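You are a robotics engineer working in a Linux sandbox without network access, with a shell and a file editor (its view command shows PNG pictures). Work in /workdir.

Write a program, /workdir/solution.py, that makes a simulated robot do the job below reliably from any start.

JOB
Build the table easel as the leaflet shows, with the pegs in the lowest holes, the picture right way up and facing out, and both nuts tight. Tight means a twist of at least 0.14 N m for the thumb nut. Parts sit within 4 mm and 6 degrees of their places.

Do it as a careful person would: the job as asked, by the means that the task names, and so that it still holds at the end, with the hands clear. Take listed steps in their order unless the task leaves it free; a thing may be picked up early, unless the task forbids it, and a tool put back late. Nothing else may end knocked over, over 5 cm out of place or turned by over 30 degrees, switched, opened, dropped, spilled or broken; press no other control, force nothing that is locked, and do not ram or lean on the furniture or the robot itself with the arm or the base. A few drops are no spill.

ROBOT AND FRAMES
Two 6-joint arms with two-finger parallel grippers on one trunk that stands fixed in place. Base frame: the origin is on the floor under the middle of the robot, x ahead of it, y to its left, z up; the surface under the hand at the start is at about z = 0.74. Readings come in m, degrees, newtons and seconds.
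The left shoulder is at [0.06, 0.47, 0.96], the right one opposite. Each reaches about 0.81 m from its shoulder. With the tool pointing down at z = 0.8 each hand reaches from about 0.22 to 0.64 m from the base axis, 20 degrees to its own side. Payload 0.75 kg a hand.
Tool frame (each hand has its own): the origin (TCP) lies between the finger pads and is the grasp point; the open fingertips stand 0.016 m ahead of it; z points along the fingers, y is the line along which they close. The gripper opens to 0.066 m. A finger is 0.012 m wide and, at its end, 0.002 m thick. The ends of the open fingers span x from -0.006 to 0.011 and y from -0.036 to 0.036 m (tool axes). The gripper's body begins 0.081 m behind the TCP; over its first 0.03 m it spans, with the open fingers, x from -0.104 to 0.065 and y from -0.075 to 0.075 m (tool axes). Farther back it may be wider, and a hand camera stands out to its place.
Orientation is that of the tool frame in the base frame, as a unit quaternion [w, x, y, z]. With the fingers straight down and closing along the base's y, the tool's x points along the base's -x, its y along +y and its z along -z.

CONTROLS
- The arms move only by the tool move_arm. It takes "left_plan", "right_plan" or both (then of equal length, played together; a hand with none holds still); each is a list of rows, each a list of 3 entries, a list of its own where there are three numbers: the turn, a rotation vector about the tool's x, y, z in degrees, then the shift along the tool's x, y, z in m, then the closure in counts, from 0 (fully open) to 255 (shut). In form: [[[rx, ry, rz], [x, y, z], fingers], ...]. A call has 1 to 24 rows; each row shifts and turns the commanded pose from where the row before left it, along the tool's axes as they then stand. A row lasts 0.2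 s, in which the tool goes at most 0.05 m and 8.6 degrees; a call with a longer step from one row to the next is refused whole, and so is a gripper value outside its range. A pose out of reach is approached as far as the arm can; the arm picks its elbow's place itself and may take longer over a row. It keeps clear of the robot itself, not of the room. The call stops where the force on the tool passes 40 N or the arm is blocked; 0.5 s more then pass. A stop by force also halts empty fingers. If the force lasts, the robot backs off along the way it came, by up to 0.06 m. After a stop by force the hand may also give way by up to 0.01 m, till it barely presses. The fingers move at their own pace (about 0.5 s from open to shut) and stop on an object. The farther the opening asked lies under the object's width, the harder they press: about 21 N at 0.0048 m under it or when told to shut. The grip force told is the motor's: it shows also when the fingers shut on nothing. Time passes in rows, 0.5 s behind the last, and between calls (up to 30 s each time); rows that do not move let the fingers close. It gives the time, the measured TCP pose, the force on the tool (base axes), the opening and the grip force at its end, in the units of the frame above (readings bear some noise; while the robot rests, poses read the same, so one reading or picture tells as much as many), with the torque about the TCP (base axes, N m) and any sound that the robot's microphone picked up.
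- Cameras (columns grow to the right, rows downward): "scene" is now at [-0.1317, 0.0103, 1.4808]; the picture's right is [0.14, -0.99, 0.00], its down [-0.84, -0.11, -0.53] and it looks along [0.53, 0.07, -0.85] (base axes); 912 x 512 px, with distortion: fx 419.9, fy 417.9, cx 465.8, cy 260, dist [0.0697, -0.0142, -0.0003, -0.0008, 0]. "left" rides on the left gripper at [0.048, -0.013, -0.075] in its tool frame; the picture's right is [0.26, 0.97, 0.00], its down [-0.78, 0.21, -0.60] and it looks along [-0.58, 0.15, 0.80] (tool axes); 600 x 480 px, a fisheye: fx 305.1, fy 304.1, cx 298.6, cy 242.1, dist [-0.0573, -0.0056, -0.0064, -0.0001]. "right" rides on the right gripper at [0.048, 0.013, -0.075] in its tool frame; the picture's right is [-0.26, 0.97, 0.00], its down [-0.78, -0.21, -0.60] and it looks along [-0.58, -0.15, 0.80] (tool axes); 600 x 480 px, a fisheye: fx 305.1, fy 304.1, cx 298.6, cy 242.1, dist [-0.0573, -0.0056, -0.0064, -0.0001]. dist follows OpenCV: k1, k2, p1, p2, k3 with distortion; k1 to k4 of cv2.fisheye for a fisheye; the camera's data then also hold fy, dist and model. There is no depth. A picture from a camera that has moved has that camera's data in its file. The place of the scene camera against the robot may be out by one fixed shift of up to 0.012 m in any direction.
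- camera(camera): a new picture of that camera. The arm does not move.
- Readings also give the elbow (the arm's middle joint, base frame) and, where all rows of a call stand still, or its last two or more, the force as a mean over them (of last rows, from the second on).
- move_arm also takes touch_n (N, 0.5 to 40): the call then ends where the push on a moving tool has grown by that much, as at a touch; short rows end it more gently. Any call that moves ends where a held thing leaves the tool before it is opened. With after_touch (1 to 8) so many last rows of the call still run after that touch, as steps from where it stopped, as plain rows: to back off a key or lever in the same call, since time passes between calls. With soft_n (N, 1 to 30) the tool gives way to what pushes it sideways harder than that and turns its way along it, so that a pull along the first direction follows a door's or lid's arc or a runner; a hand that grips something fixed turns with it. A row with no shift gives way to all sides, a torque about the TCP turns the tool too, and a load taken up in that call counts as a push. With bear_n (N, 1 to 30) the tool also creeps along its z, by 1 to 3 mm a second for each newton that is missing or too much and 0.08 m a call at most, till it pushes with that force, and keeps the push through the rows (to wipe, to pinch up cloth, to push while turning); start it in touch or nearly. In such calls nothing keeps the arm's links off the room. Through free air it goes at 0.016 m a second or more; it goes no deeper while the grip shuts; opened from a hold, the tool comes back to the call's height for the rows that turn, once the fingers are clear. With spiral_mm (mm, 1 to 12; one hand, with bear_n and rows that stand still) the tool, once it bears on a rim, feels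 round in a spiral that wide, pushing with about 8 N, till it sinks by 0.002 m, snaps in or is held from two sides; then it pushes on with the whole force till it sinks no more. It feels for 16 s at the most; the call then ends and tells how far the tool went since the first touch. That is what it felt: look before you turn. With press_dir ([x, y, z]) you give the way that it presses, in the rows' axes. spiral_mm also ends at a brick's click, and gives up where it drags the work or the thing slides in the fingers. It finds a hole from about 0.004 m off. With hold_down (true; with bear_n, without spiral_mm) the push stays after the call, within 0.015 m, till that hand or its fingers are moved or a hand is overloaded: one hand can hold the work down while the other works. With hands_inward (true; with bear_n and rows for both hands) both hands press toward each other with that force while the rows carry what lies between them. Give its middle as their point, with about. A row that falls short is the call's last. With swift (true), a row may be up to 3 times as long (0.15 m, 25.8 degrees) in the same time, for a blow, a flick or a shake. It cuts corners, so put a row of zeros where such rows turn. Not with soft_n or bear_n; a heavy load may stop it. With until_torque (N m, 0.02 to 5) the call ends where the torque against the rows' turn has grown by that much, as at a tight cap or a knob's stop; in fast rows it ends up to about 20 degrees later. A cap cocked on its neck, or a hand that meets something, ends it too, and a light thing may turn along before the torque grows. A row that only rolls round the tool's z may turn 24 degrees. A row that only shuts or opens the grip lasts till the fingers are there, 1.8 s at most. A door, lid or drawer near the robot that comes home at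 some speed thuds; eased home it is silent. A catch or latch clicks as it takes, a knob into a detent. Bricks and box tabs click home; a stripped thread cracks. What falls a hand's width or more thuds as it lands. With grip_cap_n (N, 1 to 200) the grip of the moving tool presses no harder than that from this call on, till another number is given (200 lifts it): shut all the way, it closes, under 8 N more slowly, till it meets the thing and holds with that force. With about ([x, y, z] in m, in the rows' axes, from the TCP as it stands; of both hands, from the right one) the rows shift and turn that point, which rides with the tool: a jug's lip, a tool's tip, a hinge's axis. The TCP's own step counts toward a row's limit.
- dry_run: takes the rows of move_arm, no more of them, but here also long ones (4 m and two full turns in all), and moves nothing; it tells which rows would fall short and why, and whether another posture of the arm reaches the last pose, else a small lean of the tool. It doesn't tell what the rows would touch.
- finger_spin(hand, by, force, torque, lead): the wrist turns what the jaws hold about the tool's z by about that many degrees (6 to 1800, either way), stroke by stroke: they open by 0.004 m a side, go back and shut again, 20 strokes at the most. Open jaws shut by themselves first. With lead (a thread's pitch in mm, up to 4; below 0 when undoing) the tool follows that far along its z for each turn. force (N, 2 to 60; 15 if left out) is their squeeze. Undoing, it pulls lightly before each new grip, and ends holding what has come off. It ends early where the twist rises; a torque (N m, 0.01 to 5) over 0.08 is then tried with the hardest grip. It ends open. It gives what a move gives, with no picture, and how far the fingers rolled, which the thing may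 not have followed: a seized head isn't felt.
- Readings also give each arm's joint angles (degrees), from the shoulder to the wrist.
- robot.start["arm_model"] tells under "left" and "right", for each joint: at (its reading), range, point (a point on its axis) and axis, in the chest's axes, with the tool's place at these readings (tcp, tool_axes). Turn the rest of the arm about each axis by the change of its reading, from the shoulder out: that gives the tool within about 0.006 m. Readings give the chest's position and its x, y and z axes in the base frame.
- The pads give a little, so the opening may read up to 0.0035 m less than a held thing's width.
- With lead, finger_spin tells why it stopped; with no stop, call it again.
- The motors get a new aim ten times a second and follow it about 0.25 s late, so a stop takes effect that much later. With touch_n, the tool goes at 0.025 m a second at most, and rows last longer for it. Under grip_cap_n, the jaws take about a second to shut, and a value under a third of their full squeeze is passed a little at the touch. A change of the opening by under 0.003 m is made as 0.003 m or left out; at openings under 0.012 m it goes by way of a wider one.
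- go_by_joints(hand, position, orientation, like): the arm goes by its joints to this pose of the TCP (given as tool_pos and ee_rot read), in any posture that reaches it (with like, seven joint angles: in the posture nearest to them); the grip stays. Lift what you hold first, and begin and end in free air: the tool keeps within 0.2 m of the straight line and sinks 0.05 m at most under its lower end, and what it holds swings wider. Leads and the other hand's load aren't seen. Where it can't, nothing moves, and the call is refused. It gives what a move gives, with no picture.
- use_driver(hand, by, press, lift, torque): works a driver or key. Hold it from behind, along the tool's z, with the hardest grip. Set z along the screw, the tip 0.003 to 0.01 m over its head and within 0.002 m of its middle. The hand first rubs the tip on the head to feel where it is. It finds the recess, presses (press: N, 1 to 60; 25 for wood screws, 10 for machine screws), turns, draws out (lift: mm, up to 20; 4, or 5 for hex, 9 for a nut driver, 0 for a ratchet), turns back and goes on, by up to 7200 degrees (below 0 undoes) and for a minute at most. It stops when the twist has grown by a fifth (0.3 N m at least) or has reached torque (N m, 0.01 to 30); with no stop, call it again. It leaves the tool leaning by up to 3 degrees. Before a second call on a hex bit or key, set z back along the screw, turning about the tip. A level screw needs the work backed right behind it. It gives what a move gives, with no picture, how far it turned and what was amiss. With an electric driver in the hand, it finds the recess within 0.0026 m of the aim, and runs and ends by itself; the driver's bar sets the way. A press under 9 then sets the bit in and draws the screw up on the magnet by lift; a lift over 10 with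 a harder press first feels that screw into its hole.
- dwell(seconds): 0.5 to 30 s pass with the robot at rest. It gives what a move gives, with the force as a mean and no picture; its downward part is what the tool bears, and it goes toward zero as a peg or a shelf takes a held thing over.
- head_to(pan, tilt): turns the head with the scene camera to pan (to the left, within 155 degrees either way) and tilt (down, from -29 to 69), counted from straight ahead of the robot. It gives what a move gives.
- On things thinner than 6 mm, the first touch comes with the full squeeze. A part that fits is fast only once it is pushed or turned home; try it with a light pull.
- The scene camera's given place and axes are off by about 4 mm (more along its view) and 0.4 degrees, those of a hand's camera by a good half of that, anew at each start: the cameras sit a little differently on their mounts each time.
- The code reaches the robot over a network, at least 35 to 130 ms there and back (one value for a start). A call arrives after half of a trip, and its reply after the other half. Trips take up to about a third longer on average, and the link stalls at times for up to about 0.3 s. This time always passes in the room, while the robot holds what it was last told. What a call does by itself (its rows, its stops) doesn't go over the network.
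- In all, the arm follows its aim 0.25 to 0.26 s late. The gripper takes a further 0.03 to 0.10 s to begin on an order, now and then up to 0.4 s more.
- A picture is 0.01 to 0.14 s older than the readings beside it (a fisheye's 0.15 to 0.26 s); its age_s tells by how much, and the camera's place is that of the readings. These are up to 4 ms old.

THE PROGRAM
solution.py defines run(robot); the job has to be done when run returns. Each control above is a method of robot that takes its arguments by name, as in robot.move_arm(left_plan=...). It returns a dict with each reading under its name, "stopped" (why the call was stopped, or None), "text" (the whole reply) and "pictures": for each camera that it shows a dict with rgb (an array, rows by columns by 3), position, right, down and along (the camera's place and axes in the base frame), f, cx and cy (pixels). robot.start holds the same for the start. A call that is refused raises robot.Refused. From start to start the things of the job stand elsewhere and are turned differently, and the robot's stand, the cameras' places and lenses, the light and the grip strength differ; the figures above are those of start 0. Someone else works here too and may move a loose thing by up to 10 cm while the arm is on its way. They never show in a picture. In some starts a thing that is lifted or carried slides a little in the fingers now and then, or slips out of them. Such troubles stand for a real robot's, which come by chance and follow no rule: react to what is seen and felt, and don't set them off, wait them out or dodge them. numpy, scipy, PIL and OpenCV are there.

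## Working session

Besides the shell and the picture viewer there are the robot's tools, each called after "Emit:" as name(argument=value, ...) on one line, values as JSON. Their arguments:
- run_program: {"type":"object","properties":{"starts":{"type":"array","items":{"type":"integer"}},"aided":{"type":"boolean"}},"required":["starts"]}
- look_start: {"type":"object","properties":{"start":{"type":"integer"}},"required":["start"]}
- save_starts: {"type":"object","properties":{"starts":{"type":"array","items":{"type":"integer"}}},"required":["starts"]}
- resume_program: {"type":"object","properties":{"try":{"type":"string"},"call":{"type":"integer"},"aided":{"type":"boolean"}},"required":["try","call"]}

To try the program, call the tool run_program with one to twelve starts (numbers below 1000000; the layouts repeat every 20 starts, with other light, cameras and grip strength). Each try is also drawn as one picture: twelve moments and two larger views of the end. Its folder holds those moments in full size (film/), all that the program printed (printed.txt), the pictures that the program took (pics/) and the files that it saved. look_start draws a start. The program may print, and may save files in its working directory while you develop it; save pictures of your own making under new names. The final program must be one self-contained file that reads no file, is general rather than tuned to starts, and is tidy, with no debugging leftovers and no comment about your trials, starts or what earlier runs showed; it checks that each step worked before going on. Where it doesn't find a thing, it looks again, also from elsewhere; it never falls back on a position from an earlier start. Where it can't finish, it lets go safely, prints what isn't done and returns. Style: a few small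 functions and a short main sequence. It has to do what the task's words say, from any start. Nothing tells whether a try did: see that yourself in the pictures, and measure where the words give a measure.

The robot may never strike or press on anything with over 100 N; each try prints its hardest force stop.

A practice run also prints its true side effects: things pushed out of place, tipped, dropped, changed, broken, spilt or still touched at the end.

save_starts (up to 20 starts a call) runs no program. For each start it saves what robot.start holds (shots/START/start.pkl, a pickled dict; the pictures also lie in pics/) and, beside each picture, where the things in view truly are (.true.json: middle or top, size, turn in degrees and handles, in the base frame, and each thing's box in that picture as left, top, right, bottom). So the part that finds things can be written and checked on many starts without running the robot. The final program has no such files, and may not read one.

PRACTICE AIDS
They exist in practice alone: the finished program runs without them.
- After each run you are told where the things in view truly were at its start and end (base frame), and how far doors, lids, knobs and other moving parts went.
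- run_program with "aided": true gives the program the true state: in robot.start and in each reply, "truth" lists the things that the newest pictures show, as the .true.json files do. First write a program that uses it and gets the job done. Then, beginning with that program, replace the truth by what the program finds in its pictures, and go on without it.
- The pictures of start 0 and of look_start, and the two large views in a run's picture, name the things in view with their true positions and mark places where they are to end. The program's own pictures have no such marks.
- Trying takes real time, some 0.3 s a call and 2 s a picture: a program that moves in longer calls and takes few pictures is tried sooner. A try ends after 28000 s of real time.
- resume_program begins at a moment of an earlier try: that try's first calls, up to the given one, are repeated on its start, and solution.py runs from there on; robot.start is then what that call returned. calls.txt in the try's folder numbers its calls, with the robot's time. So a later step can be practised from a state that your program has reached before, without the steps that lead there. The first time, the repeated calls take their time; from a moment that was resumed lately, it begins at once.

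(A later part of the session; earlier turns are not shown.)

```bash
cd /workdir; ls; wc -l src/*.py; cat src/a_geo.py src/b_shapes.py
```

```text
dev
layouts.txt
pics
runs
shots
solution.py
src
start0
v
  101 src/a_geo.py
   95 src/b_shapes.py
  235 src/c_see.py
  228 src/d_move.py
   88 src/e_world.py
  108 src/f_find.py
  105 src/g_plan.py
  131 src/h_hand.py
  185 src/i_fit.py
  121 src/j_nut.py
   69 src/k_main.py
 1466 total
"""Builds the table easel with two arms.

Lengths are in mm and angles in degrees. Every part, link and camera is a Frame whose pose is
refined by matching its model's edges to the pictures; this also calibrates the arms.
"""
from collections import namedtuple
from contextlib import suppress
from functools import cached_property
from itertools import groupby, product

import cv2
import numpy as np
from scipy.spatial import ConvexHull
from scipy.spatial.transform import Rotation

inv, norm = np.linalg.inv, np.linalg.norm
X, Y, Z = np.eye(3)
RAD = np.pi / 180
rng = np.random.default_rng(0)


class Trouble(Exception):
    """A step did not work."""


# ---------------------------------------------------------------- geometry

def pose(shift=(0, 0, 0), spin=(0, 0, 0)):
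    T = np.eye(4)
    T[:3, :3] = cv2.Rodrigues(np.asarray(spin, float) * RAD)[0]
    T[:3, 3] = shift
    return T


def turn(spin):
    return pose(spin=spin)


def spin_of(T):
    return Rotation.from_matrix(T[:3, :3]).as_rotvec() / RAD


def at(T, points):
    return np.asarray(points, float) @ T[:3, :3].T + T[:3, 3]


def unit(v):
    return v / norm(v, axis=-1, keepdims=True)


def aimed(origin, z, y):
    """The pose at origin with this z axis and a y axis as near as can be to the given one."""
    T = pose(origin)
    z = unit(np.asarray(z, float))
    x = unit(np.cross(y, z))
    T[:3, :3] = np.c_[x, np.cross(z, x), z]
    return T


def line(A, B, pace):
    """Poses on the straight way from A to B, at most pace mm (or half as many degrees) apart."""
    spin, shift = spin_of(inv(A) @ B), B[:3, 3] - A[:3, 3]
    n = int(max(norm(shift), 2 * norm(spin)) / pace) + 1
    return [pose(shift * k / n) @ A @ turn(spin * k / n) for k in range(1, n + 1)]


# ---------------------------------------------------------------- kinematics

LINKS = [((0, 0, 0), Z), ((0, 0, 0), Y), ((59.55, 0, 300), Y), ((0, 0, 300), Z), ((0, 0, 0), Y), ((0, 0, 199.7), Z)]
LOW, HIGH = np.array([[-120, -60, 8, -168, 10, -168], [120, 66, 150, 168, 121, 168]], float)


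def chain(shoulder, q):
    """The poses of an arm's six links; the last is the tool."""
    poses = [shoulder]
    for (offset, axis), angle in zip(LINKS, q):
        poses.append(poses[-1] @ pose(offset, axis * angle))
    return poses[1:]


def jacobian(poses, point):
    """How a point of the tool shifts, and how the tool turns, with each joint."""
    axes = np.array([T[:3, :3] @ axis for T, (_, axis) in zip(poses, LINKS)])
    return np.cross(axes, [point - T[:3, 3] for T in poses]).T * RAD, axes.T


def inverse(T):
    """Joint angles (elbow up, wrist unflipped) for a tool pose in the shoulder's frame, or None."""
    (upper, _), (fore, _), (hand, _) = LINKS[2], LINKS[3], LINKS[5]
    wrist, a, b = T[:3, 3] - hand[2] * T[:3, 2], norm(upper), fore[2]
    cosine = (wrist @ wrist - a * a - b * b) / (2 * a * b)
    if abs(cosine) > 1:
        return None
    bend, crank = np.arccos(cosine), np.arctan2(upper[0], upper[2])
    lean = np.arctan2(np.hypot(*wrist[:2]), wrist[2]) - np.arctan2(b * np.sin(bend), a + b * cosine)
    q = np.array([np.arctan2(wrist[1], wrist[0]), lean - crank, bend + crank]) / RAD
    R = (turn(Z * q[0]) @ turn(Y * (q[1] + q[2]))).T @ T
    wrist = np.arctan2([R[1, 2], np.hypot(R[0, 2], R[1, 2]), R[2, 1]], [R[0, 2], R[2, 2], -R[2, 0]])
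    return np.r_[q, wrist / RAD]


# ---------------------------------------------------------------- shapes

def box(x, y, z):
    return np.array(list(product(x, y, z)), float)


def ring(radius, z, n=24):
    angle = (np.arange(n) + 0.5) * 2 * np.pi / n
    return np.c_[radius * np.cos(angle), radius * np.sin(angle), np.full(n, z)]


def drum(radius, z0, z1, n=24):
    return np.vstack([ring(radius, z0, n), ring(radius, z1, n)])


def square(side, z):
    return ring(side / 2 ** 0.5, z, 4)


def pair(points, y=60):
    return [points + Y * y, points - Y * y]


class Shape:
    """Convex solids and the outlines of their holes, sampled along the edges."""

    def __init__(self, solids, holes=(), spacing=3.0):
        self.solids, edges = [], []
        for corners in solids:
            hull = ConvexHull(corners)
            self.solids.append(np.unique(hull.equations.round(4), axis=0))
            for f, g in ((f, g) for f, row in enumerate(hull.neighbors) for g in row if g > f):
                ends = corners[np.intersect1d(hull.simplices[f], hull.simplices[g])]
                if hull.equations[f, :3] @ hull.equations[g, :3] < 0.999:
                    edges.append((*ends, *hull.equations[[f, g], :3], 0))
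        for rim in holes:
            normal = unit(np.cross(rim[1] - rim[0], rim[2] - rim[1]))
            edges += [(a, b, normal, normal, 1) for a, b in zip(rim, np.roll(rim, 1, 0))]
        samples = []
        for a, b, left, right, hole in edges:
            n = max(1, round(norm(b - a) * (1 + hole) / spacing))
            samples += [(a + (b - a) * (k + 0.5) / n, unit(b - a), left, right, X * hole) for k in range(n)]
        self.points, self.along, self.left, self.right, hole = np.array(samples).transpose(1, 0, 2)
        self.hole = hole[:, 0] > 0
        self.rounded = ((self.left * self.right).sum(1) > 0.8) & ~self.hole
        self.bare = sum((self.points @ s[:, :3].T + s[:, 3]).max(1) < 0.2 for s in self.solids) == 1
        self.corners = np.vstack(solids)
        self.probes = np.vstack([self.points[::2], self.corners])
        self.middle = (self.corners.min(0) + self.corners.max(0)) / 2

    def outline(self, eye):
        """Which samples lie on an edge that faces the eye."""
        sight = unit(eye - self.points)
        a, b = (sight * self.left).sum(1), (sight * self.right).sum(1)
        return self.bare & np.where(self.rounded, a * b < 0, np.maximum(a, b) > 0.02 + 0.23 * self.hole)


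def finger(side, levels):
    """A piece of a finger from its cross sections (z, x range, y range)."""
    return np.vstack([box(x, np.multiply(y, side), [z]) for z, x, y in levels])


BEAM = pose((16.3, 0, 51.4), Y * 8)
MORTISE_DEPTH, PEG_HOLE, SHOULDER, STUD_TIP = 37.1, 66.8, 250.4, 272.0
BASE = Shape(pair(box((-115, 115), (-10, 10), (0, 29.3)), 100.2)
             + [box((-110, -50), (-90.2, 90.2), (2, 20.7)), box((85.6, 110), (-90.2, 90.2), (4.5, 23.4)),
                at(BEAM, box((-20, 20), (-90.2, 90.2), (-45.5, 0)))],
             [ring(23.4, 20.7) - X * 80] + [at(BEAM, rim) for rim in pair(square(16.9, 0))])
UPRIGHT = Shape([np.vstack([square(16, 0), square(16, 238.4), square(9.6, SHOULDER)]), drum(2.9, SHOULDER, STUD_TIP, 12)],
                [at(pose(Z * (PEG_HOLE + 25 * k), Y * face), ring(3.2, 8, 12)) for k in range(3) for face in (90, -90)])
PEG = Shape([drum(7.6, 0, 18), drum(2.7, -25, 0, 12)], spacing=2)
LEDGE = Shape([box((-36.8, 16.2), (-105, 105), (0, 16)), box((-36.8, -30.4), (-105, 105), (16, 25))],
              pair(square(17.5, 16)) + pair(square(17.5, 0)[::-1]))
CLAMP = Shape([box((-33, 16), (-85, 85), (0, 13.5)), box((-33, -27), (-85, 85), (-6.5, 0))],
              pair(square(17.5, 13.5)) + pair(square(17.5, 0)[::-1]))
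RAIL = Shape([box((-11, 11), (-80, 80), (0, 12))], pair(ring(4.2, 12, 12)) + pair(ring(4.2, 0, 12)[::-1]))
CANVAS = Shape([box((-7.5, 7.5), (-89, 89), (0, 127))])
NUT = Shape([drum(13.9, 5, 15), drum(8.1, 0, 5)], [ring(3.25, 15, 12), ring(3.25, 0, 12)[::-1]], spacing=2)
POT = Shape([np.vstack([ring(21.1, 0), ring(23.3, 46)])])
BOARD = Shape([box((-160, 160), (-400, 400), (-9, 0)), box((37, 53), (265, 365), (0.5, 40))]
              + [box((x - 6, x + 6), (145, 235), (0.5, 12)) for x in (60, -80)]
              + [box((x - 3.8, x + 3.8), (-325, -205), (0.5, 14)) for x in (112.3, 137.7)]
              + [rest - Y * 265 for rest in pair(box((45.7, 74.3), (-6, 6), (0.5, 9)), 35)], spacing=5)
TIP, KNUCKLE = (16.4, (-1.4, 9.1), (0, 0.6)), (-38, (-20.2, 19.7), (5.1, 25.3))
FINGERS = [Shape([finger(side, [TIP, KNUCKLE])]) for side in (1, -1)]
KNUCKLES = [Shape([finger(side, [KNUCKLE, (-46, (-24, 27), (5, 28)), (-60, (-26, 29), (6, 28))]),
                   finger(side, [(-60, (-18, 20), (5.5, 26)), (-74, (-18, 20), (5.5, 26))])], spacing=8) for side in (1, -1)]
PALM = Shape([box((-24, 27), (-76, 76), (-106, -74)), drum(38, -232, -106, 8),
              np.vstack([box([-90], (-28, 28), [-91]), box([-108], (-28, 28), (-108, -125)),
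                         box((-75, -25), (-28, 28), [-142]), box([-25], (-28, 28), [-106])])], spacing=10)
STALK = Shape([box((27, 64), (-11, 11), (-94, -68))], spacing=8)
UPPER_ARM = Shape([box((-30, 60), (-30, 30), (0, 320))], spacing=20)
FOREARM = Shape([box((-28, 28), (-32, 32), (0, 300))], spacing=15)
```

```bash
cd /workdir; cat src/c_see.py
```

```text
# ---------------------------------------------------------------- estimation

DARK = 0.02


class Frame:
    """A pose relative to a parent. All frames share one vector of errors and its covariance."""
    every, error, cov = [], np.zeros(0), np.zeros((0, 0))

    def __init__(self, parent, nominal, sigma=0, shape=None):
        self.slot, self.shape = slice(len(Frame.error), len(Frame.error) + 6), shape
        Frame.every.append(self)
        Frame.error, Frame.cov = np.pad(Frame.error, (0, 6)), np.pad(Frame.cov, (0, 6))
        self.put(parent, nominal, sigma)

    def put(self, parent, nominal, sigma):
        self.parent, self.nominal = parent, nominal
        self.forget(0, sigma)

    def lay(self, parent, nominal, sigma):
        """The same, with sigma along the parent's axes and about the shape's middle."""
        self.put(parent, nominal, 0)
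        back, middle = nominal[:3, :3].T, self.shape.middle
        root = np.block([[back, np.cross(middle, back.T).T * RAD], [np.zeros((3, 3)), back]]) * sigma
        Frame.cov[self.slot, self.slot] = root @ root.T

    def rebase(self):
        """Takes the present estimate as the nominal pose."""
        self.nominal = self.nominal @ self.offset
        Frame.error[self.slot] = 0

    def forget(self, kept, sigma=0):
        """Keeps only this share of what is known about the frame's error."""
        kept = np.ones(6) * kept
        Frame.error[self.slot] *= kept
        Frame.cov[self.slot] *= kept[:, None]
        Frame.cov[:, self.slot] *= kept
        self.loosen(np.sqrt(1 - kept ** 2) * sigma)

    def loosen(self, sigma):
        Frame.cov[self.slot, self.slot] += np.diag(np.ones(6) * np.square(sigma))

    @property
    def offset(self):
        return pose(*Frame.error[self.slot].reshape(2, 3))

    @property
    def T(self):
        return (self.parent.T if self.parent else np.eye(4)) @ self.nominal @ self.offset

    def lever(self):
        """The frame's shift (at the world's origin) and spin for a unit of each error."""
        lever = self.parent.lever() if self.parent else np.zeros((6, len(Frame.error)))
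        R, origin = self.T[:3, :3], self.T[:3, 3]
        lever[:, self.slot] = np.block([[R, np.cross(origin, R.T).T * RAD], [np.zeros((3, 3)), R]])
        return lever


def planes(placed):
    """The faces of (shape, pose) pairs in the world, and where each solid's faces begin."""
    solids = [faces @ inv(T) for shape, T in placed for faces in shape.solids]
    return np.vstack(solids).astype(np.float32), np.cumsum([0] + [len(s) for s in solids[:-1]])


def hidden(points, eye, faces, starts):
    """Which points have a solid between them and the eye."""
    a = (faces @ np.r_[eye, 1] + 0.4)[:, None].astype(np.float32)
    b = faces[:, :3] @ points.T.astype(np.float32) + faces[:, 3:] + 0.4
    crossing = a / (a - b + 1e-9)
    enter = np.maximum.reduceat(np.where(a > 0, np.where(b < 0, crossing, 2), 0), starts)
    leave = np.minimum.reduceat(np.where((a <= 0) & (b > 0), crossing, 1), starts)
    return (enter < leave).any(0)


def camera_pose(picture):
    return aimed(np.multiply(picture["position"], 1000), picture["along"], picture["down"])


class View:
    """A picture, with the camera that took it and the robot's links that may block it."""

    def __init__(self, picture, eye, blockers):
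        self.picture, self.eye, self.blockers, self.fixed = picture, eye, blockers, None
        self.size, self.maps = np.array(picture["rgb"].shape[1::-1]), {}

    @cached_property
    def image(self):
        return cv2.GaussianBlur((self.picture["rgb"].astype(np.float32) / 255) ** 1.8, (0, 0), 0.7)

    def fix(self):
        """Keeps the view usable after the arms have moved."""
        self.fixed = self.eye.T, [(link.shape, link.T) for link in self.blockers]
        return self

    @property
    def T(self):
        return self.fixed[0] if self.fixed else self.eye.T

    def project(self, points):
        p, (x, y, z) = self.picture, np.moveaxis(at(inv(self.T), points), -1, 0)
        d, r = p["dist"], np.hypot(x, y) + 1e-9
        angle = np.minimum(np.arctan2(r, z), 1.3)
        if p.get("model") == "fisheye":
            scale = angle * np.polyval([*d[::-1], 1], angle ** 2) / r
        else:
            scale = np.tan(angle) * np.polyval([d[4], d[1], d[0], 1], np.tan(angle) ** 2) / r
        return np.stack([p["f"] * x * scale + p["cx"], p["fy"] * y * scale + p["cy"]], -1)

    def shows(self, points, others):
        """Which points are in the picture and not hidden by the robot or the other (shape, pose) pairs."""
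        pixels, T = self.project(points), self.T
        ok = ((pixels > 4) & (pixels < self.size - 5)).all(1) & (unit(points - T[:3, 3]) @ T[:3, 2] > 0.55)
        links = self.fixed[1] if self.fixed else [(link.shape, link.T) for link in self.blockers]
        ok[ok] = ~hidden(points[ok], T[:3, 3], *planes(links + others))
        return ok

    def edges(self, bodies, scene):
        """For each body in view, the indices of its visible edge samples."""
        others, found = [(body.shape, body.T) for body in scene], {}
        facing = [np.flatnonzero(body.shape.outline(at(inv(body.T), self.T[:3, 3]))) for body in bodies]
        shown = self.shows(np.vstack([at(b.T, b.shape.points[k]) for b, k in zip(bodies, facing)]), others)
        for body, k, ok in zip(bodies, facing, np.split(shown, np.cumsum([len(k) for k in facing]))):
            if ok.sum() > 4:
                found[body] = k[ok]
        return found

    def predict(self, body, k):
        """Pixels of edge samples, the edges' normals, and how the pixels move with the errors."""
        T = body.T
        points = at(T, body.shape.points[k])
        pixels = self.project(points)
        slope = np.stack([self.project(points + 0.01 * axis) - pixels for axis in (X, Y, Z)], 2) * 100
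        normals = unit(np.einsum("nij,nj->ni", slope, body.shape.along[k] @ T[:3, :3].T))[:, ::-1] * (1, -1)
        lever = body.lever() - (0 if self.fixed else self.eye.lever())
        return pixels, normals, np.concatenate([slope, np.cross(points[:, None], slope) * RAD], 2), lever

    def nearest_edges(self, pixels, normals, reach):
        """How far along each normal the nearest edge lies, how clear it is (0 to 1), and whether there is light to tell."""
        across, colours = np.arange(-reach - 1.5, reach + 2)[:, None] * normals[:, None], 0
        for aside in (-1.2, 0, 1.2):
            spots = ((pixels + aside * normals[:, ::-1] * (1, -1))[:, None] + across).astype(np.float32)
            colours = colours + cv2.remap(self.image, spots, None, cv2.INTER_LINEAR, borderMode=cv2.BORDER_REPLICATE) / 3
        rise = norm(np.diff(colours, axis=1), axis=2)
        a, b, c = rise[:, :-2], rise[:, 1:-1], rise[:, 2:]
        offset = np.arange(-reach, reach + 1) + np.clip(0.5 * (a - c) / np.minimum(a - 2 * b + c, -1e-6), -0.5, 0.5)
        contrast = b / (colours[:, 1:-2] + colours[:, 2:-1] + 0.01).mean(2) ** 0.45
        clear = np.where((b >= a) & (b > c) & (contrast > 0.013), contrast / (contrast + 0.045), 0)
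        best = np.arange(len(pixels)), (clear * np.exp(-(offset / reach) ** 2)).argmax(1)
        return offset[best], clear[best], colours.max((1, 2)) > DARK

    def edge_strength(self, pixels, normals, blur):
        """How much stronger the edges across these normals are at these pixels than around them."""
        if blur not in self.maps:
            gx, gy = (cv2.Sobel(self.image ** 0.6, -1, *order) / 8 for order in ((1, 0), (0, 1)))
            rises = [norm(gx * np.cos(a) + gy * np.sin(a), axis=2) for a in np.arange(8, dtype=np.float32) * np.pi / 8]
            smooth = [cv2.GaussianBlur(rise / (rise + 0.03), (0, 0), blur) for rise in rises]
            self.maps[blur] = np.stack([m - cv2.blur(m, (int(5 * blur) * 2 + 1,) * 2) for m in smooth])
        direction = np.rint(np.arctan2(normals[..., 1], normals[..., 0]) / np.pi * 8).astype(int) % 8
        u, v = np.moveaxis(np.rint(pixels).astype(int).clip(0, self.size - 1), -1, 0)
        return self.maps[blur][direction, v, u]


def search(views, bodies, scene):
    """Sets the errors to the random draw that best lays the bodies' edges on those in the pictures."""
    prior, basis = Frame.error.copy(), None
    for blur in (6, 3.5, 2, 1.2, 1.2):
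        samples = []
        for view in views:
            found = view.edges(bodies, scene)
            share = 350 / len(views) / max(1, sum(map(len, found.values())))
            for body, k in found.items():
                pixels, normals, slope, lever = view.predict(body, rng.permutation(k)[:int(len(k) * share) + 1])
                samples.append((view, pixels, normals, slope @ lever))
        if not samples:
            return
        if basis is None:
            variance, axes = np.linalg.eigh(Frame.cov)
            root, motion = axes * np.sqrt(variance.clip(0)), np.vstack([s[3] for s in samples])
            _, spread, axes = np.linalg.svd(np.vstack(motion @ root) / len(motion) ** 0.5, full_matrices=False)
            if spread[0] < 1.2:
                return
            basis, spread = root @ axes[spread > 0.4].T, spread[spread > 0.4]
            draws, best = np.zeros((1, len(spread))), 0
        if blur > 2 and blur > spread[0]:
            continue
        jitter = 1.1 if len(draws) == 1 else np.minimum(0.4, 1.3 * blur / spread) * rng.uniform(0.2, 1, (2000, 1))
        noise = rng.normal(size=(8000 if len(draws) == 1 else 2000, len(spread))) * jitter
        draws = np.vstack([draws, draws[rng.integers(len(draws), size=len(noise))] + noise])
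        score = sum(view.edge_strength(pixels + np.tensordot(draws - best, motion @ basis, (1, 2)), normals, blur).sum(1)
                    for view, pixels, normals, motion in samples)
        draws = draws[np.argsort(0.004 * score.max() * (draws ** 2).sum(1) - score)[:20]]
        best = draws[0]
        Frame.error = prior + basis @ best


def fit(views, bodies, scene):
    """Updates all frames from the pictures. Gives each body's share of matched edges and their number."""
    prior = Frame.error.copy()
    search(views, bodies, scene)
    for reach in (4, 3, 2, 2):
        info, pull, tally = 0 * Frame.cov, 0 * prior, {body: np.zeros(2) for body in bodies}
        for view in views:
            for body, k in view.edges(bodies, scene).items():
                pixels, normals, slope, lever = view.predict(body, k)
                miss, clear, lit = view.nearest_edges(pixels, normals, reach)
                matched = (abs(miss) < reach / 2) & (clear > 0)
                tally[body] += matched.sum(), (matched | lit).sum()
                weight = clear / (1 + (3 * miss / reach) ** 2) * (matched.sum() > 0.3 * (matched | lit).sum())
                weight *= min(1, 30 / (weight.sum() + 1e-9)) / (reach / 4) ** 2
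                rows = np.einsum("ni,nij->nj", normals, slope)
                info += lever.T @ (rows.T * weight @ rows) @ lever
                pull += lever.T @ (rows.T @ (weight * miss))
        cov = np.linalg.solve(np.eye(len(prior)) + Frame.cov @ info, Frame.cov)
        Frame.error = prior + cov @ (pull + info @ (Frame.error - prior))
    Frame.cov = (cov + cov.T) / 2
    return {body: (hits / max(n, 1), n) for body, (hits, n) in tally.items()}


def refit(views, bodies, scene, doubts):
    """Fits bodies whose frames may have moved by these sigmas or, if that fits clearly better, by some times more.
    Gives their matched share; a poor match changes nothing."""
    start, results = (Frame.error.copy(), Frame.cov.copy()), []
    for scale in (1, 3, 8):
        Frame.error, Frame.cov = map(np.copy, start)
        for frame, sigma in doubts:
            frame.loosen(np.multiply(sigma, scale))
        prior = Frame.error.copy(), Frame.cov.copy()
        shares, counts = np.transpose(list(fit(views, bodies, scene).values()))
        share = (shares @ counts + 6) / (counts.sum() + 10)
        if scale == 1 or share > 0.68:
            results.append((share - 0.04 * scale ** 0.5, share, (Frame.error, Frame.cov) if share > 0.45 else prior))
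        if share > 0.76 or not doubts:
            break
    _, share, (Frame.error, Frame.cov) = max(results, key=lambda result: result[0])
    return share
```

```bash
cd /workdir; cat src/d_move.py src/e_world.py
```

```text
# ---------------------------------------------------------------- the arms

WOBBLE = (0.6, 0.6, 0.6, 0.12, 0.12, 0.12)
SWING = np.array([9, 9, 7, 4, 5, 3])
OPEN, PAD = 66.0, np.array([3.8, 0, 16.4])


class Obstacles:
    """A snapshot of (shape, pose) pairs to keep clear of."""

    def __init__(self, placed):
        self.faces, self.starts = planes(placed)
        self.points = np.vstack([at(T, shape.probes) for shape, T in placed]).astype(np.float32)

    def gap(self, placed):
        """The least distance to these (shape, pose) pairs, up to 30 mm."""
        points = np.vstack([at(T, shape.probes) for shape, T in placed]).astype(np.float32)
        near = self.points[((self.points > points.min(0) - 30) & (self.points < points.max(0) + 30)).all(1)]
        return min(np.maximum.reduceat(faces[:, :3] @ spots.T + faces[:, 3:], starts).min(initial=30)
                   for spots, (faces, starts) in ((points, (self.faces, self.starts)), (near, planes(placed))))


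def slack(q):
    """How many degrees the joints are from their limits and the palm from the forearm. A straight elbow is unsteady."""
    return min((q - LOW).min(), (HIGH - q).min(), HIGH[4] + 25 * np.cos(q[5] * RAD) - q[4], (q[2] - 14) / 5)


class Arm:
    def __init__(self, cell, name, side):
        self.cell, self.name, self.side = cell, name, side
        self.mount = pose((60, 470 * side, 960))
        self.links = [Frame(None, self.mount, (5, 5, 2, 0.1, 0.1, 0))]
        for (_, axis), sigma, shape in zip(LINKS, (1.5, 0.8, 0.8, 4, 2, 2), (None, UPPER_ARM, FOREARM, None, None, None)):
            self.links.append(Frame(self.links[-1], pose(), np.r_[0, 0, 0, axis * sigma], shape))
        self.hand = Frame(self.links[-1], pose(), WOBBLE, PALM)
        self.jaws = [Frame(self.hand, pose(), 0, shape) for shape in FINGERS + KNUCKLES]
        self.bulk = [self.links[2], self.links[3], self.hand] + self.jaws
        self.q, self.held, self.opening, self.trim = np.zeros(6), None, OPEN, np.zeros((2, 6))
        self.strained = False
        self.read(cell.robot.start)
        seat = inv(self.hand.T) @ camera_pose(cell.robot.start["pictures"][name])
        self.eye = Frame(self.hand, seat, (2.5, 2.5, 2.5, 0.25, 0.25, 0.25))
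        self.clasp = Frame(self.hand, pose(PAD - Z * 5))
        self.stalk = Frame(self.hand, pose(Y * seat[1, 3]), 0, STALK)

    def read(self, reply):
        """Takes over the readings; the tool's position refines the rounded joint angles."""
        self.angles = reply[self.name + "_joint angles"]
        q = np.delete(self.angles, 2) * np.where([1, 0, 0, 1, 0, 1], -self.side, 1)
        poses = chain(self.mount, q)
        J, miss = jacobian(poses, poses[-1][:3, 3])[0], np.multiply(reply[self.name + "_tool_pos"], 1000) - poses[-1][:3, 3]
        q = q + J.T @ np.linalg.solve(J @ J.T + 20 * np.eye(3), miss)
        self.hand.forget(np.exp(-norm(q - self.q) / 40), WOBBLE)
        self.q, self.width = q, reply[self.name + "_grip_width"] * 1000
        self.squeeze, self.torque = reply[self.name + "_grip_force"], reply[self.name + "_wrist_torque"]
        for link, (offset, axis), angle in zip(self.links[1:], LINKS, q):
            link.nominal = pose(offset, axis * angle)
        for jaw, side in zip(self.jaws, (1, -1, 1, -1)):
            jaw.nominal = pose(Y * side * self.width / 2)

    @property
    def bias(self):
        """What the joints' true angles have over their readings."""
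        return np.array([Frame.error[link.slot][3:].sum() for link in self.links[1:]])

    def solve(self, T):
        """The joint readings at which the tool truly has this pose, or None."""
        q = inverse(inv(self.links[0].T) @ T @ inv(self.hand.offset))
        return None if q is None or slack(q - self.bias) < 0 else q - self.bias

    def tool(self, q):
        return chain(self.links[0].T, q + self.bias)[-1] @ self.hand.offset

    def grasper(self, T, width):
        """The (shape, pose) pairs of the hand at this pose and opening."""
        jaws = [(jaw.shape, T @ pose(Y * side * width / 2)) for jaw, side in zip(self.jaws, (1, -1, 1, -1))]
        return [(PALM, T), (STALK, T @ self.stalk.nominal)] + jaws

    def body(self, q, width, load=None):
        """The same with the forearm, at these readings, and with a load given in the tool's frame."""
        poses = chain(self.links[0].T, q + self.bias)
        T = poses[-1] @ self.hand.offset
        return [(FOREARM, poses[2])] + self.grasper(T, width) + ([(load[0], T @ load[1])] if load else [])

    @property
    def load(self):
        return self.held and (self.held.shape, inv(self.hand.T) @ self.held.T)

    def lead(self, q, way):
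        """How far the aim has to lie ahead of joints that move this way, for their sag and friction."""
        poses = chain(pose(), q * (0, 1, 1, 1, 1, 1))
        weight = 0.008 * poses[2][0, 3] + 0.011 * at(poses[5], -Z * 140)[0]
        sag = np.array([0, -0.15 * weight, -0.1, 0, 0, 0])
        friction = np.array([0.15, 0.15 + 0.17 * abs(weight), 0.4, 0.25, 0.25, 0.25])
        return sag + self.trim[0] + way * (friction + self.trim[1])

    def anchor(self):
        """Commands the present pose outright, so that the aim from which the rows count is known."""
        T = chain(self.mount, self.q + self.lead(self.q, np.zeros(6)))[-1]
        position, (x, y, z, w) = T[:3, 3].round(1), Rotation.from_matrix(T[:3, :3]).as_quat().round(4)
        self.aim = pose(position, Rotation.from_quat([x, y, z, w]).as_rotvec() / RAD)
        with suppress(self.cell.robot.Refused):
            self.cell.note(self.cell.robot.go_by_joints(hand=self.name, position=(position / 1000).tolist(),
                                                        orientation=[w, x, y, z], like=self.angles))

    def rows_to(self, q, way):
        """Rows that bring the aim there; they are rounded as the robot rounds them."""
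        goal, rows = chain(self.mount, q + self.lead(q, way))[-1], []
        step = inv(self.aim) @ goal
        for left in range(int(max(norm(step[:3, 3]) / 45, norm(spin_of(step)) / 8)) + 1, 0, -1):
            step = inv(self.aim) @ goal
            spin, shift = (spin_of(step) / left).round(2), (step[:3, 3] / left).round(1)
            self.aim = self.aim @ pose(shift, spin)
            rows.append([spin.tolist(), (shift / 1000).tolist(), self.closure])
        return rows

    @property
    def closure(self):
        return int(np.clip(round(255 * (1 - self.opening / OPEN)), 0, 255))

    def send(self, rows, **options):
        for first in range(0, len(rows), 24):
            reply = self.cell.note(self.cell.robot.move_arm(**{self.name + "_plan": rows[first:first + 24]}, **options))
            if reply["stopped"] or "now the measured" in reply["text"]:
                self.aim = chain(self.mount, self.q)[-1]
                raise Trouble(f"the {self.name} arm was stopped: {reply['stopped']}")

    def drive(self, path, learn=False):
        """Follows joint waypoints, one for each row. With learn, the way is free and the miss trims the lead."""
        rows, last, way = [], self.q, np.zeros(6)
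        for q in path:
            moving = abs(q - last) * SWING > 0.3
            new = np.where(moving, np.sign(q - last), way)
            if len(path) > 1 and new[1] != way[1]:
                rows += self.rows_to(last, new)
            last, way = np.where(moving, q, last), new
            rows += self.rows_to(last, way)
        self.strained = True
        self.send(rows)
        if learn:
            miss = np.clip(last - self.q, -0.6, 0.6) * 0.2
            self.trim = np.clip(self.trim * 0.97 + [miss * abs(way), miss * way], -0.8, 0.8)

    def follow(self, poses, learn=False):
        path = [self.solve(T) for T in poses]
        if any(q is None for q in path):
            raise Trouble(f"the {self.name} arm does not reach")
        self.drive(path, learn)

    def slide(self, T, pace=8, learn=False):
        self.follow(line(self.hand.T, T, pace), learn)

    def nudge(self, T, point, learn=False):
        """A short move of this point of the tool. The shoulder sticks and slips, so the other joints stand in for it."""
        q = self.solve(T)
        if q is None or norm(at(T, point) - at(self.hand.T, point)) > 12:
            return self.slide(T, learn=learn)
        poses = chain(self.mount, q)
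        shift, spin = jacobian(poses, at(poses[-1], point))
        J = np.vstack([shift, spin * 0.3])
        spared = np.insert(np.linalg.lstsq(np.delete(J, 1, 1), J[:, 1], rcond=None)[0], 1, -1) * (q[1] - self.q[1])
        self.drive([q + spared * (norm(spin @ spared) < 1 and abs(spared).max() < 3)], learn)

    def settle(self, T, point, within, tries=6):
        """Moves the tool through free air till this point of it is where the pose would have it."""
        for _ in range(tries):
            if norm(at(self.hand.T, point) - at(T, point)) < within and norm(spin_of(inv(T) @ self.hand.T)) < 1.2:
                return
            self.nudge(T, point, learn=True)

    def rest(self):
        """Takes the strain off the joints, so that they do not creep."""
        if self.strained:
            self.strained = False
            self.send(self.rows_to(self.q, np.zeros(6)))

    def grip(self, opening, force=200):
        self.opening = opening
        self.send([[[0, 0, 0], [0, 0, 0], self.closure]], grip_cap_n=force)

    def hold(self, part, grasp):
        """Takes the part as gripped. The pads centre and square it; only along them may it be off the planned grasp."""
        miss, self.held = inv(self.clasp.nominal) @ inv(self.hand.T) @ part.T @ grasp @ self.clasp.nominal, part
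        self.clasp.forget(0, (0.3, 0.3, 0.3, 0.6, 0.3, 0.6))
        part.put(self.clasp, pose(miss[:3, 3] * (1, 0, 1), spin_of(miss) * Y) @ inv(grasp @ self.clasp.nominal), 0)

    def route(self, goal):
        """Joint waypoints of a free way to the goal, from two random trees."""
        obstacles, load = self.cell.obstacles(self, self.held), self.load
        ends = [(q, obstacles.gap(self.body(q, self.width, load))) for q in (self.q, goal)]

        def free(a, b):
            for q in rng.permutation(np.linspace(a, b, int(norm((b - a) * SWING) / 14) + 2)[1:]):
                margin = min([16] + [gap - 2 + norm((q - end) * SWING) / 12 for end, gap in ends])
                if slack(q) < min(0, slack(self.q)) or obstacles.gap(self.body(q, self.width, load)) < margin:
                    return False
            return True

        trees, path = ([[self.q]], [[goal]]), [self.q, goal] if free(self.q, goal) else None
        for attempt in range(0 if path else 600):
            own, other = trees[attempt % 2], trees[1 - attempt % 2]
            stem = own[rng.integers(len(own))]
            q = stem[-1] + rng.random() * 0.5 * (other[0][0] - stem[-1]) + rng.normal((0, -40, -20, 0, 0, 0), 70) / SWING
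            if free(stem[-1], q):
                own.append(stem + [q])
                twig = min(other, key=lambda t: norm((t[-1] - q) * SWING))
                if free(q, twig[-1]):
                    path = (own[-1] + twig[::-1])[::-1 if attempt % 2 else 1]
                    break
        if not path:
            raise Trouble(f"no free way for the {self.name} arm")
        for k in range(len(path) - 2, 0, -1):
            if free(path[k - 1], path[k + 1]):
                del path[k]
        return path

    def travel(self, goal):
        if goal is None:
            raise Trouble(f"the {self.name} arm does not reach")
        path, pace = self.route(goal), 22 if self.held else 32
        self.drive([q for a, b in zip(path, path[1:]) for q in np.linspace(a, b, int(norm((b - a) * SWING) / pace) + 2)[1:]])
        self.drive([goal], learn=True)

    def visit(self, goals):
        """Goes to the first of these postures to which there is a way."""
        for goal in goals[:4]:
            with suppress(Trouble):
                return self.travel(goal)
# ---------------------------------------------------------------- the work place

PLATFORM = Shape([box((-200, 182), (-700, 700), (600, 835))] + pair(drum(85, 836, 930, 8) + X * 60, 470), spacing=25)
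SURROUNDINGS = Shape([box((-200, 600), (-900, 700), (-60, -9)), box((205, 315), (-255, -115), (-9, 18)),
                      box((-200, 200), (-900, -470), (-9, 70)), box((-500, 600), (670, 800), (-9, 700)),
                      box((480, 600), (-900, 700), (-9, 700)), box((-100, 600), (-900, 700), (660, 700)),
                      np.vstack([box((180, 450), (-50, 520), [-9]), box((235, 450), (-50, 520), [265])])], spacing=25)
SNUG = (0.6, 0.6, 0.2, 0.2, 0.2, 0.3)


class Cell:
    """The robot and what it knows of the things before it."""

    def __init__(self, robot):
        self.robot, self.lenses = robot, robot.start["pictures"]
        self.left, self.right = self.arms = Arm(self, "left", 1), Arm(self, "right", -1)
        self.head = Frame(None, camera_pose(self.lenses["scene"]), (6, 6, 6, 0.35, 0.35, 0.35))
        self.platform = Frame(None, pose(), 0, PLATFORM)
        self.board = board = Frame(None, pose((420, 0, 749)), (70, 50, 1, 0, 0, 2), BOARD)
        self.base = Frame(board, pose(X * 30), SNUG, BASE)
        self.stand = Frame(self.base, BEAM @ pose(-Z * MORTISE_DEPTH))
        self.uprights = [Frame(board, pose((125, y, 20), -Y * 90), 0.3, UPRIGHT) for y in (165, 215)]
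        self.pegs = [Frame(board, pose((35.5, y, 27.8), -Y * 94), (0.4, 0.4, 0.6, 1, 1.5, 0), PEG) for y in (287, 343)]
        self.clamp = Frame(board, pose((-3.5, -265, 9.5)), SNUG, CLAMP)
        self.canvas = Frame(board, pose((125, -265, 0)), SNUG, CANVAS)
        self.scene = [board, self.base, self.clamp, self.canvas] + self.uprights + self.pegs
        self.ledge, self.rail, self.pot, *self.nuts = [Frame(board, pose(), 0, s) for s in (LEDGE, RAIL, POT, NUT, NUT)]
        self.taken_from, self.views = None, []

    def note(self, reply):
        for arm in self.arms:
            arm.read(reply)
        return reply

    @property
    def easel(self):
        return [part for part in self.scene if part.parent in (self.base, self.stand, *self.uprights)]

    @property
    def holder(self):
        return next((arm for arm in self.arms if arm.held), None)

    def other(self, arm):
        return self.right if arm is self.left else self.left

    def obstacles(self, arm, *ignored, also=()):
        """What this arm has to keep clear of; with no arm, only the things."""
        things = self.scene + [self.platform] + (self.other(arm).bulk + [self.other(arm).stalk] if arm else [])
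        return Obstacles([(t.shape, t.T) for t in things if t not in ignored] + [(SURROUNDINGS, self.board.T), *also])

    def view(self, arm=None):
        """A new picture from an arm's camera or from the head."""
        name = arm.name if arm else "scene"
        picture = self.robot.camera(camera=name)["pictures"][name]
        blockers = self.left.bulk + self.right.bulk + [a.stalk for a in self.arms if a is not arm] + [self.platform]
        return View(picture, arm.eye if arm else self.head, blockers)

    def look(self, arms, *groups):
        """Takes pictures with these arms; fits these (bodies, doubts) in turn, then all the other things."""
        for arm in arms:
            arm.rest()
        views = [self.view(arm) for arm in arms]
        shares = [refit(views, bodies, self.scene, doubts) for bodies, doubts in groups]
        fit(views, [b for b in self.scene if not any(b in bodies for bodies, _ in groups)], self.scene)
        self.views = [view.fix() for view in views]
        return shares

    def viewpoints(self, arm, point, distances, obstacles, margin, count):
        """Free postures from which the arm's camera has the point in the clear part of its picture."""
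        seat, found = inv(arm.hand.T) @ arm.eye.T, []
        sight = inv(aimed(seat[:3, 3], (-0.33, -seat[1, 3] / 130, 0.94), Y))
        for _ in range(150 * count):
            back = unit(rng.normal(size=3) * 0.8 + Z * 0.4 + unit(arm.mount[:3, 3] - point) * 0.7)
            q = arm.solve(aimed(point + back * rng.uniform(*distances), rng.normal(-back, 0.12), rng.normal(size=3)) @ sight)
            if back[2] > -0.1 and q is not None and slack(q) > 4 and obstacles.gap(arm.body(q, OPEN)) > margin:
                view = View(self.lenses[arm.name], None, None)
                view.fixed = arm.tool(q) @ seat, [p for p in arm.body(q, OPEN) if p[0] is not STALK] + [(b.shape, b.T) for b in self.other(arm).bulk]
                found.append((q, view))
                if len(found) == count:
                    break
        return found

    def park(self, arm):
        home = arm.solve(aimed((290, 490 * arm.side, 1010), (0.1, 0, -1), Y))
        if abs(arm.q - home).max() > 4:
            arm.travel(home)
```

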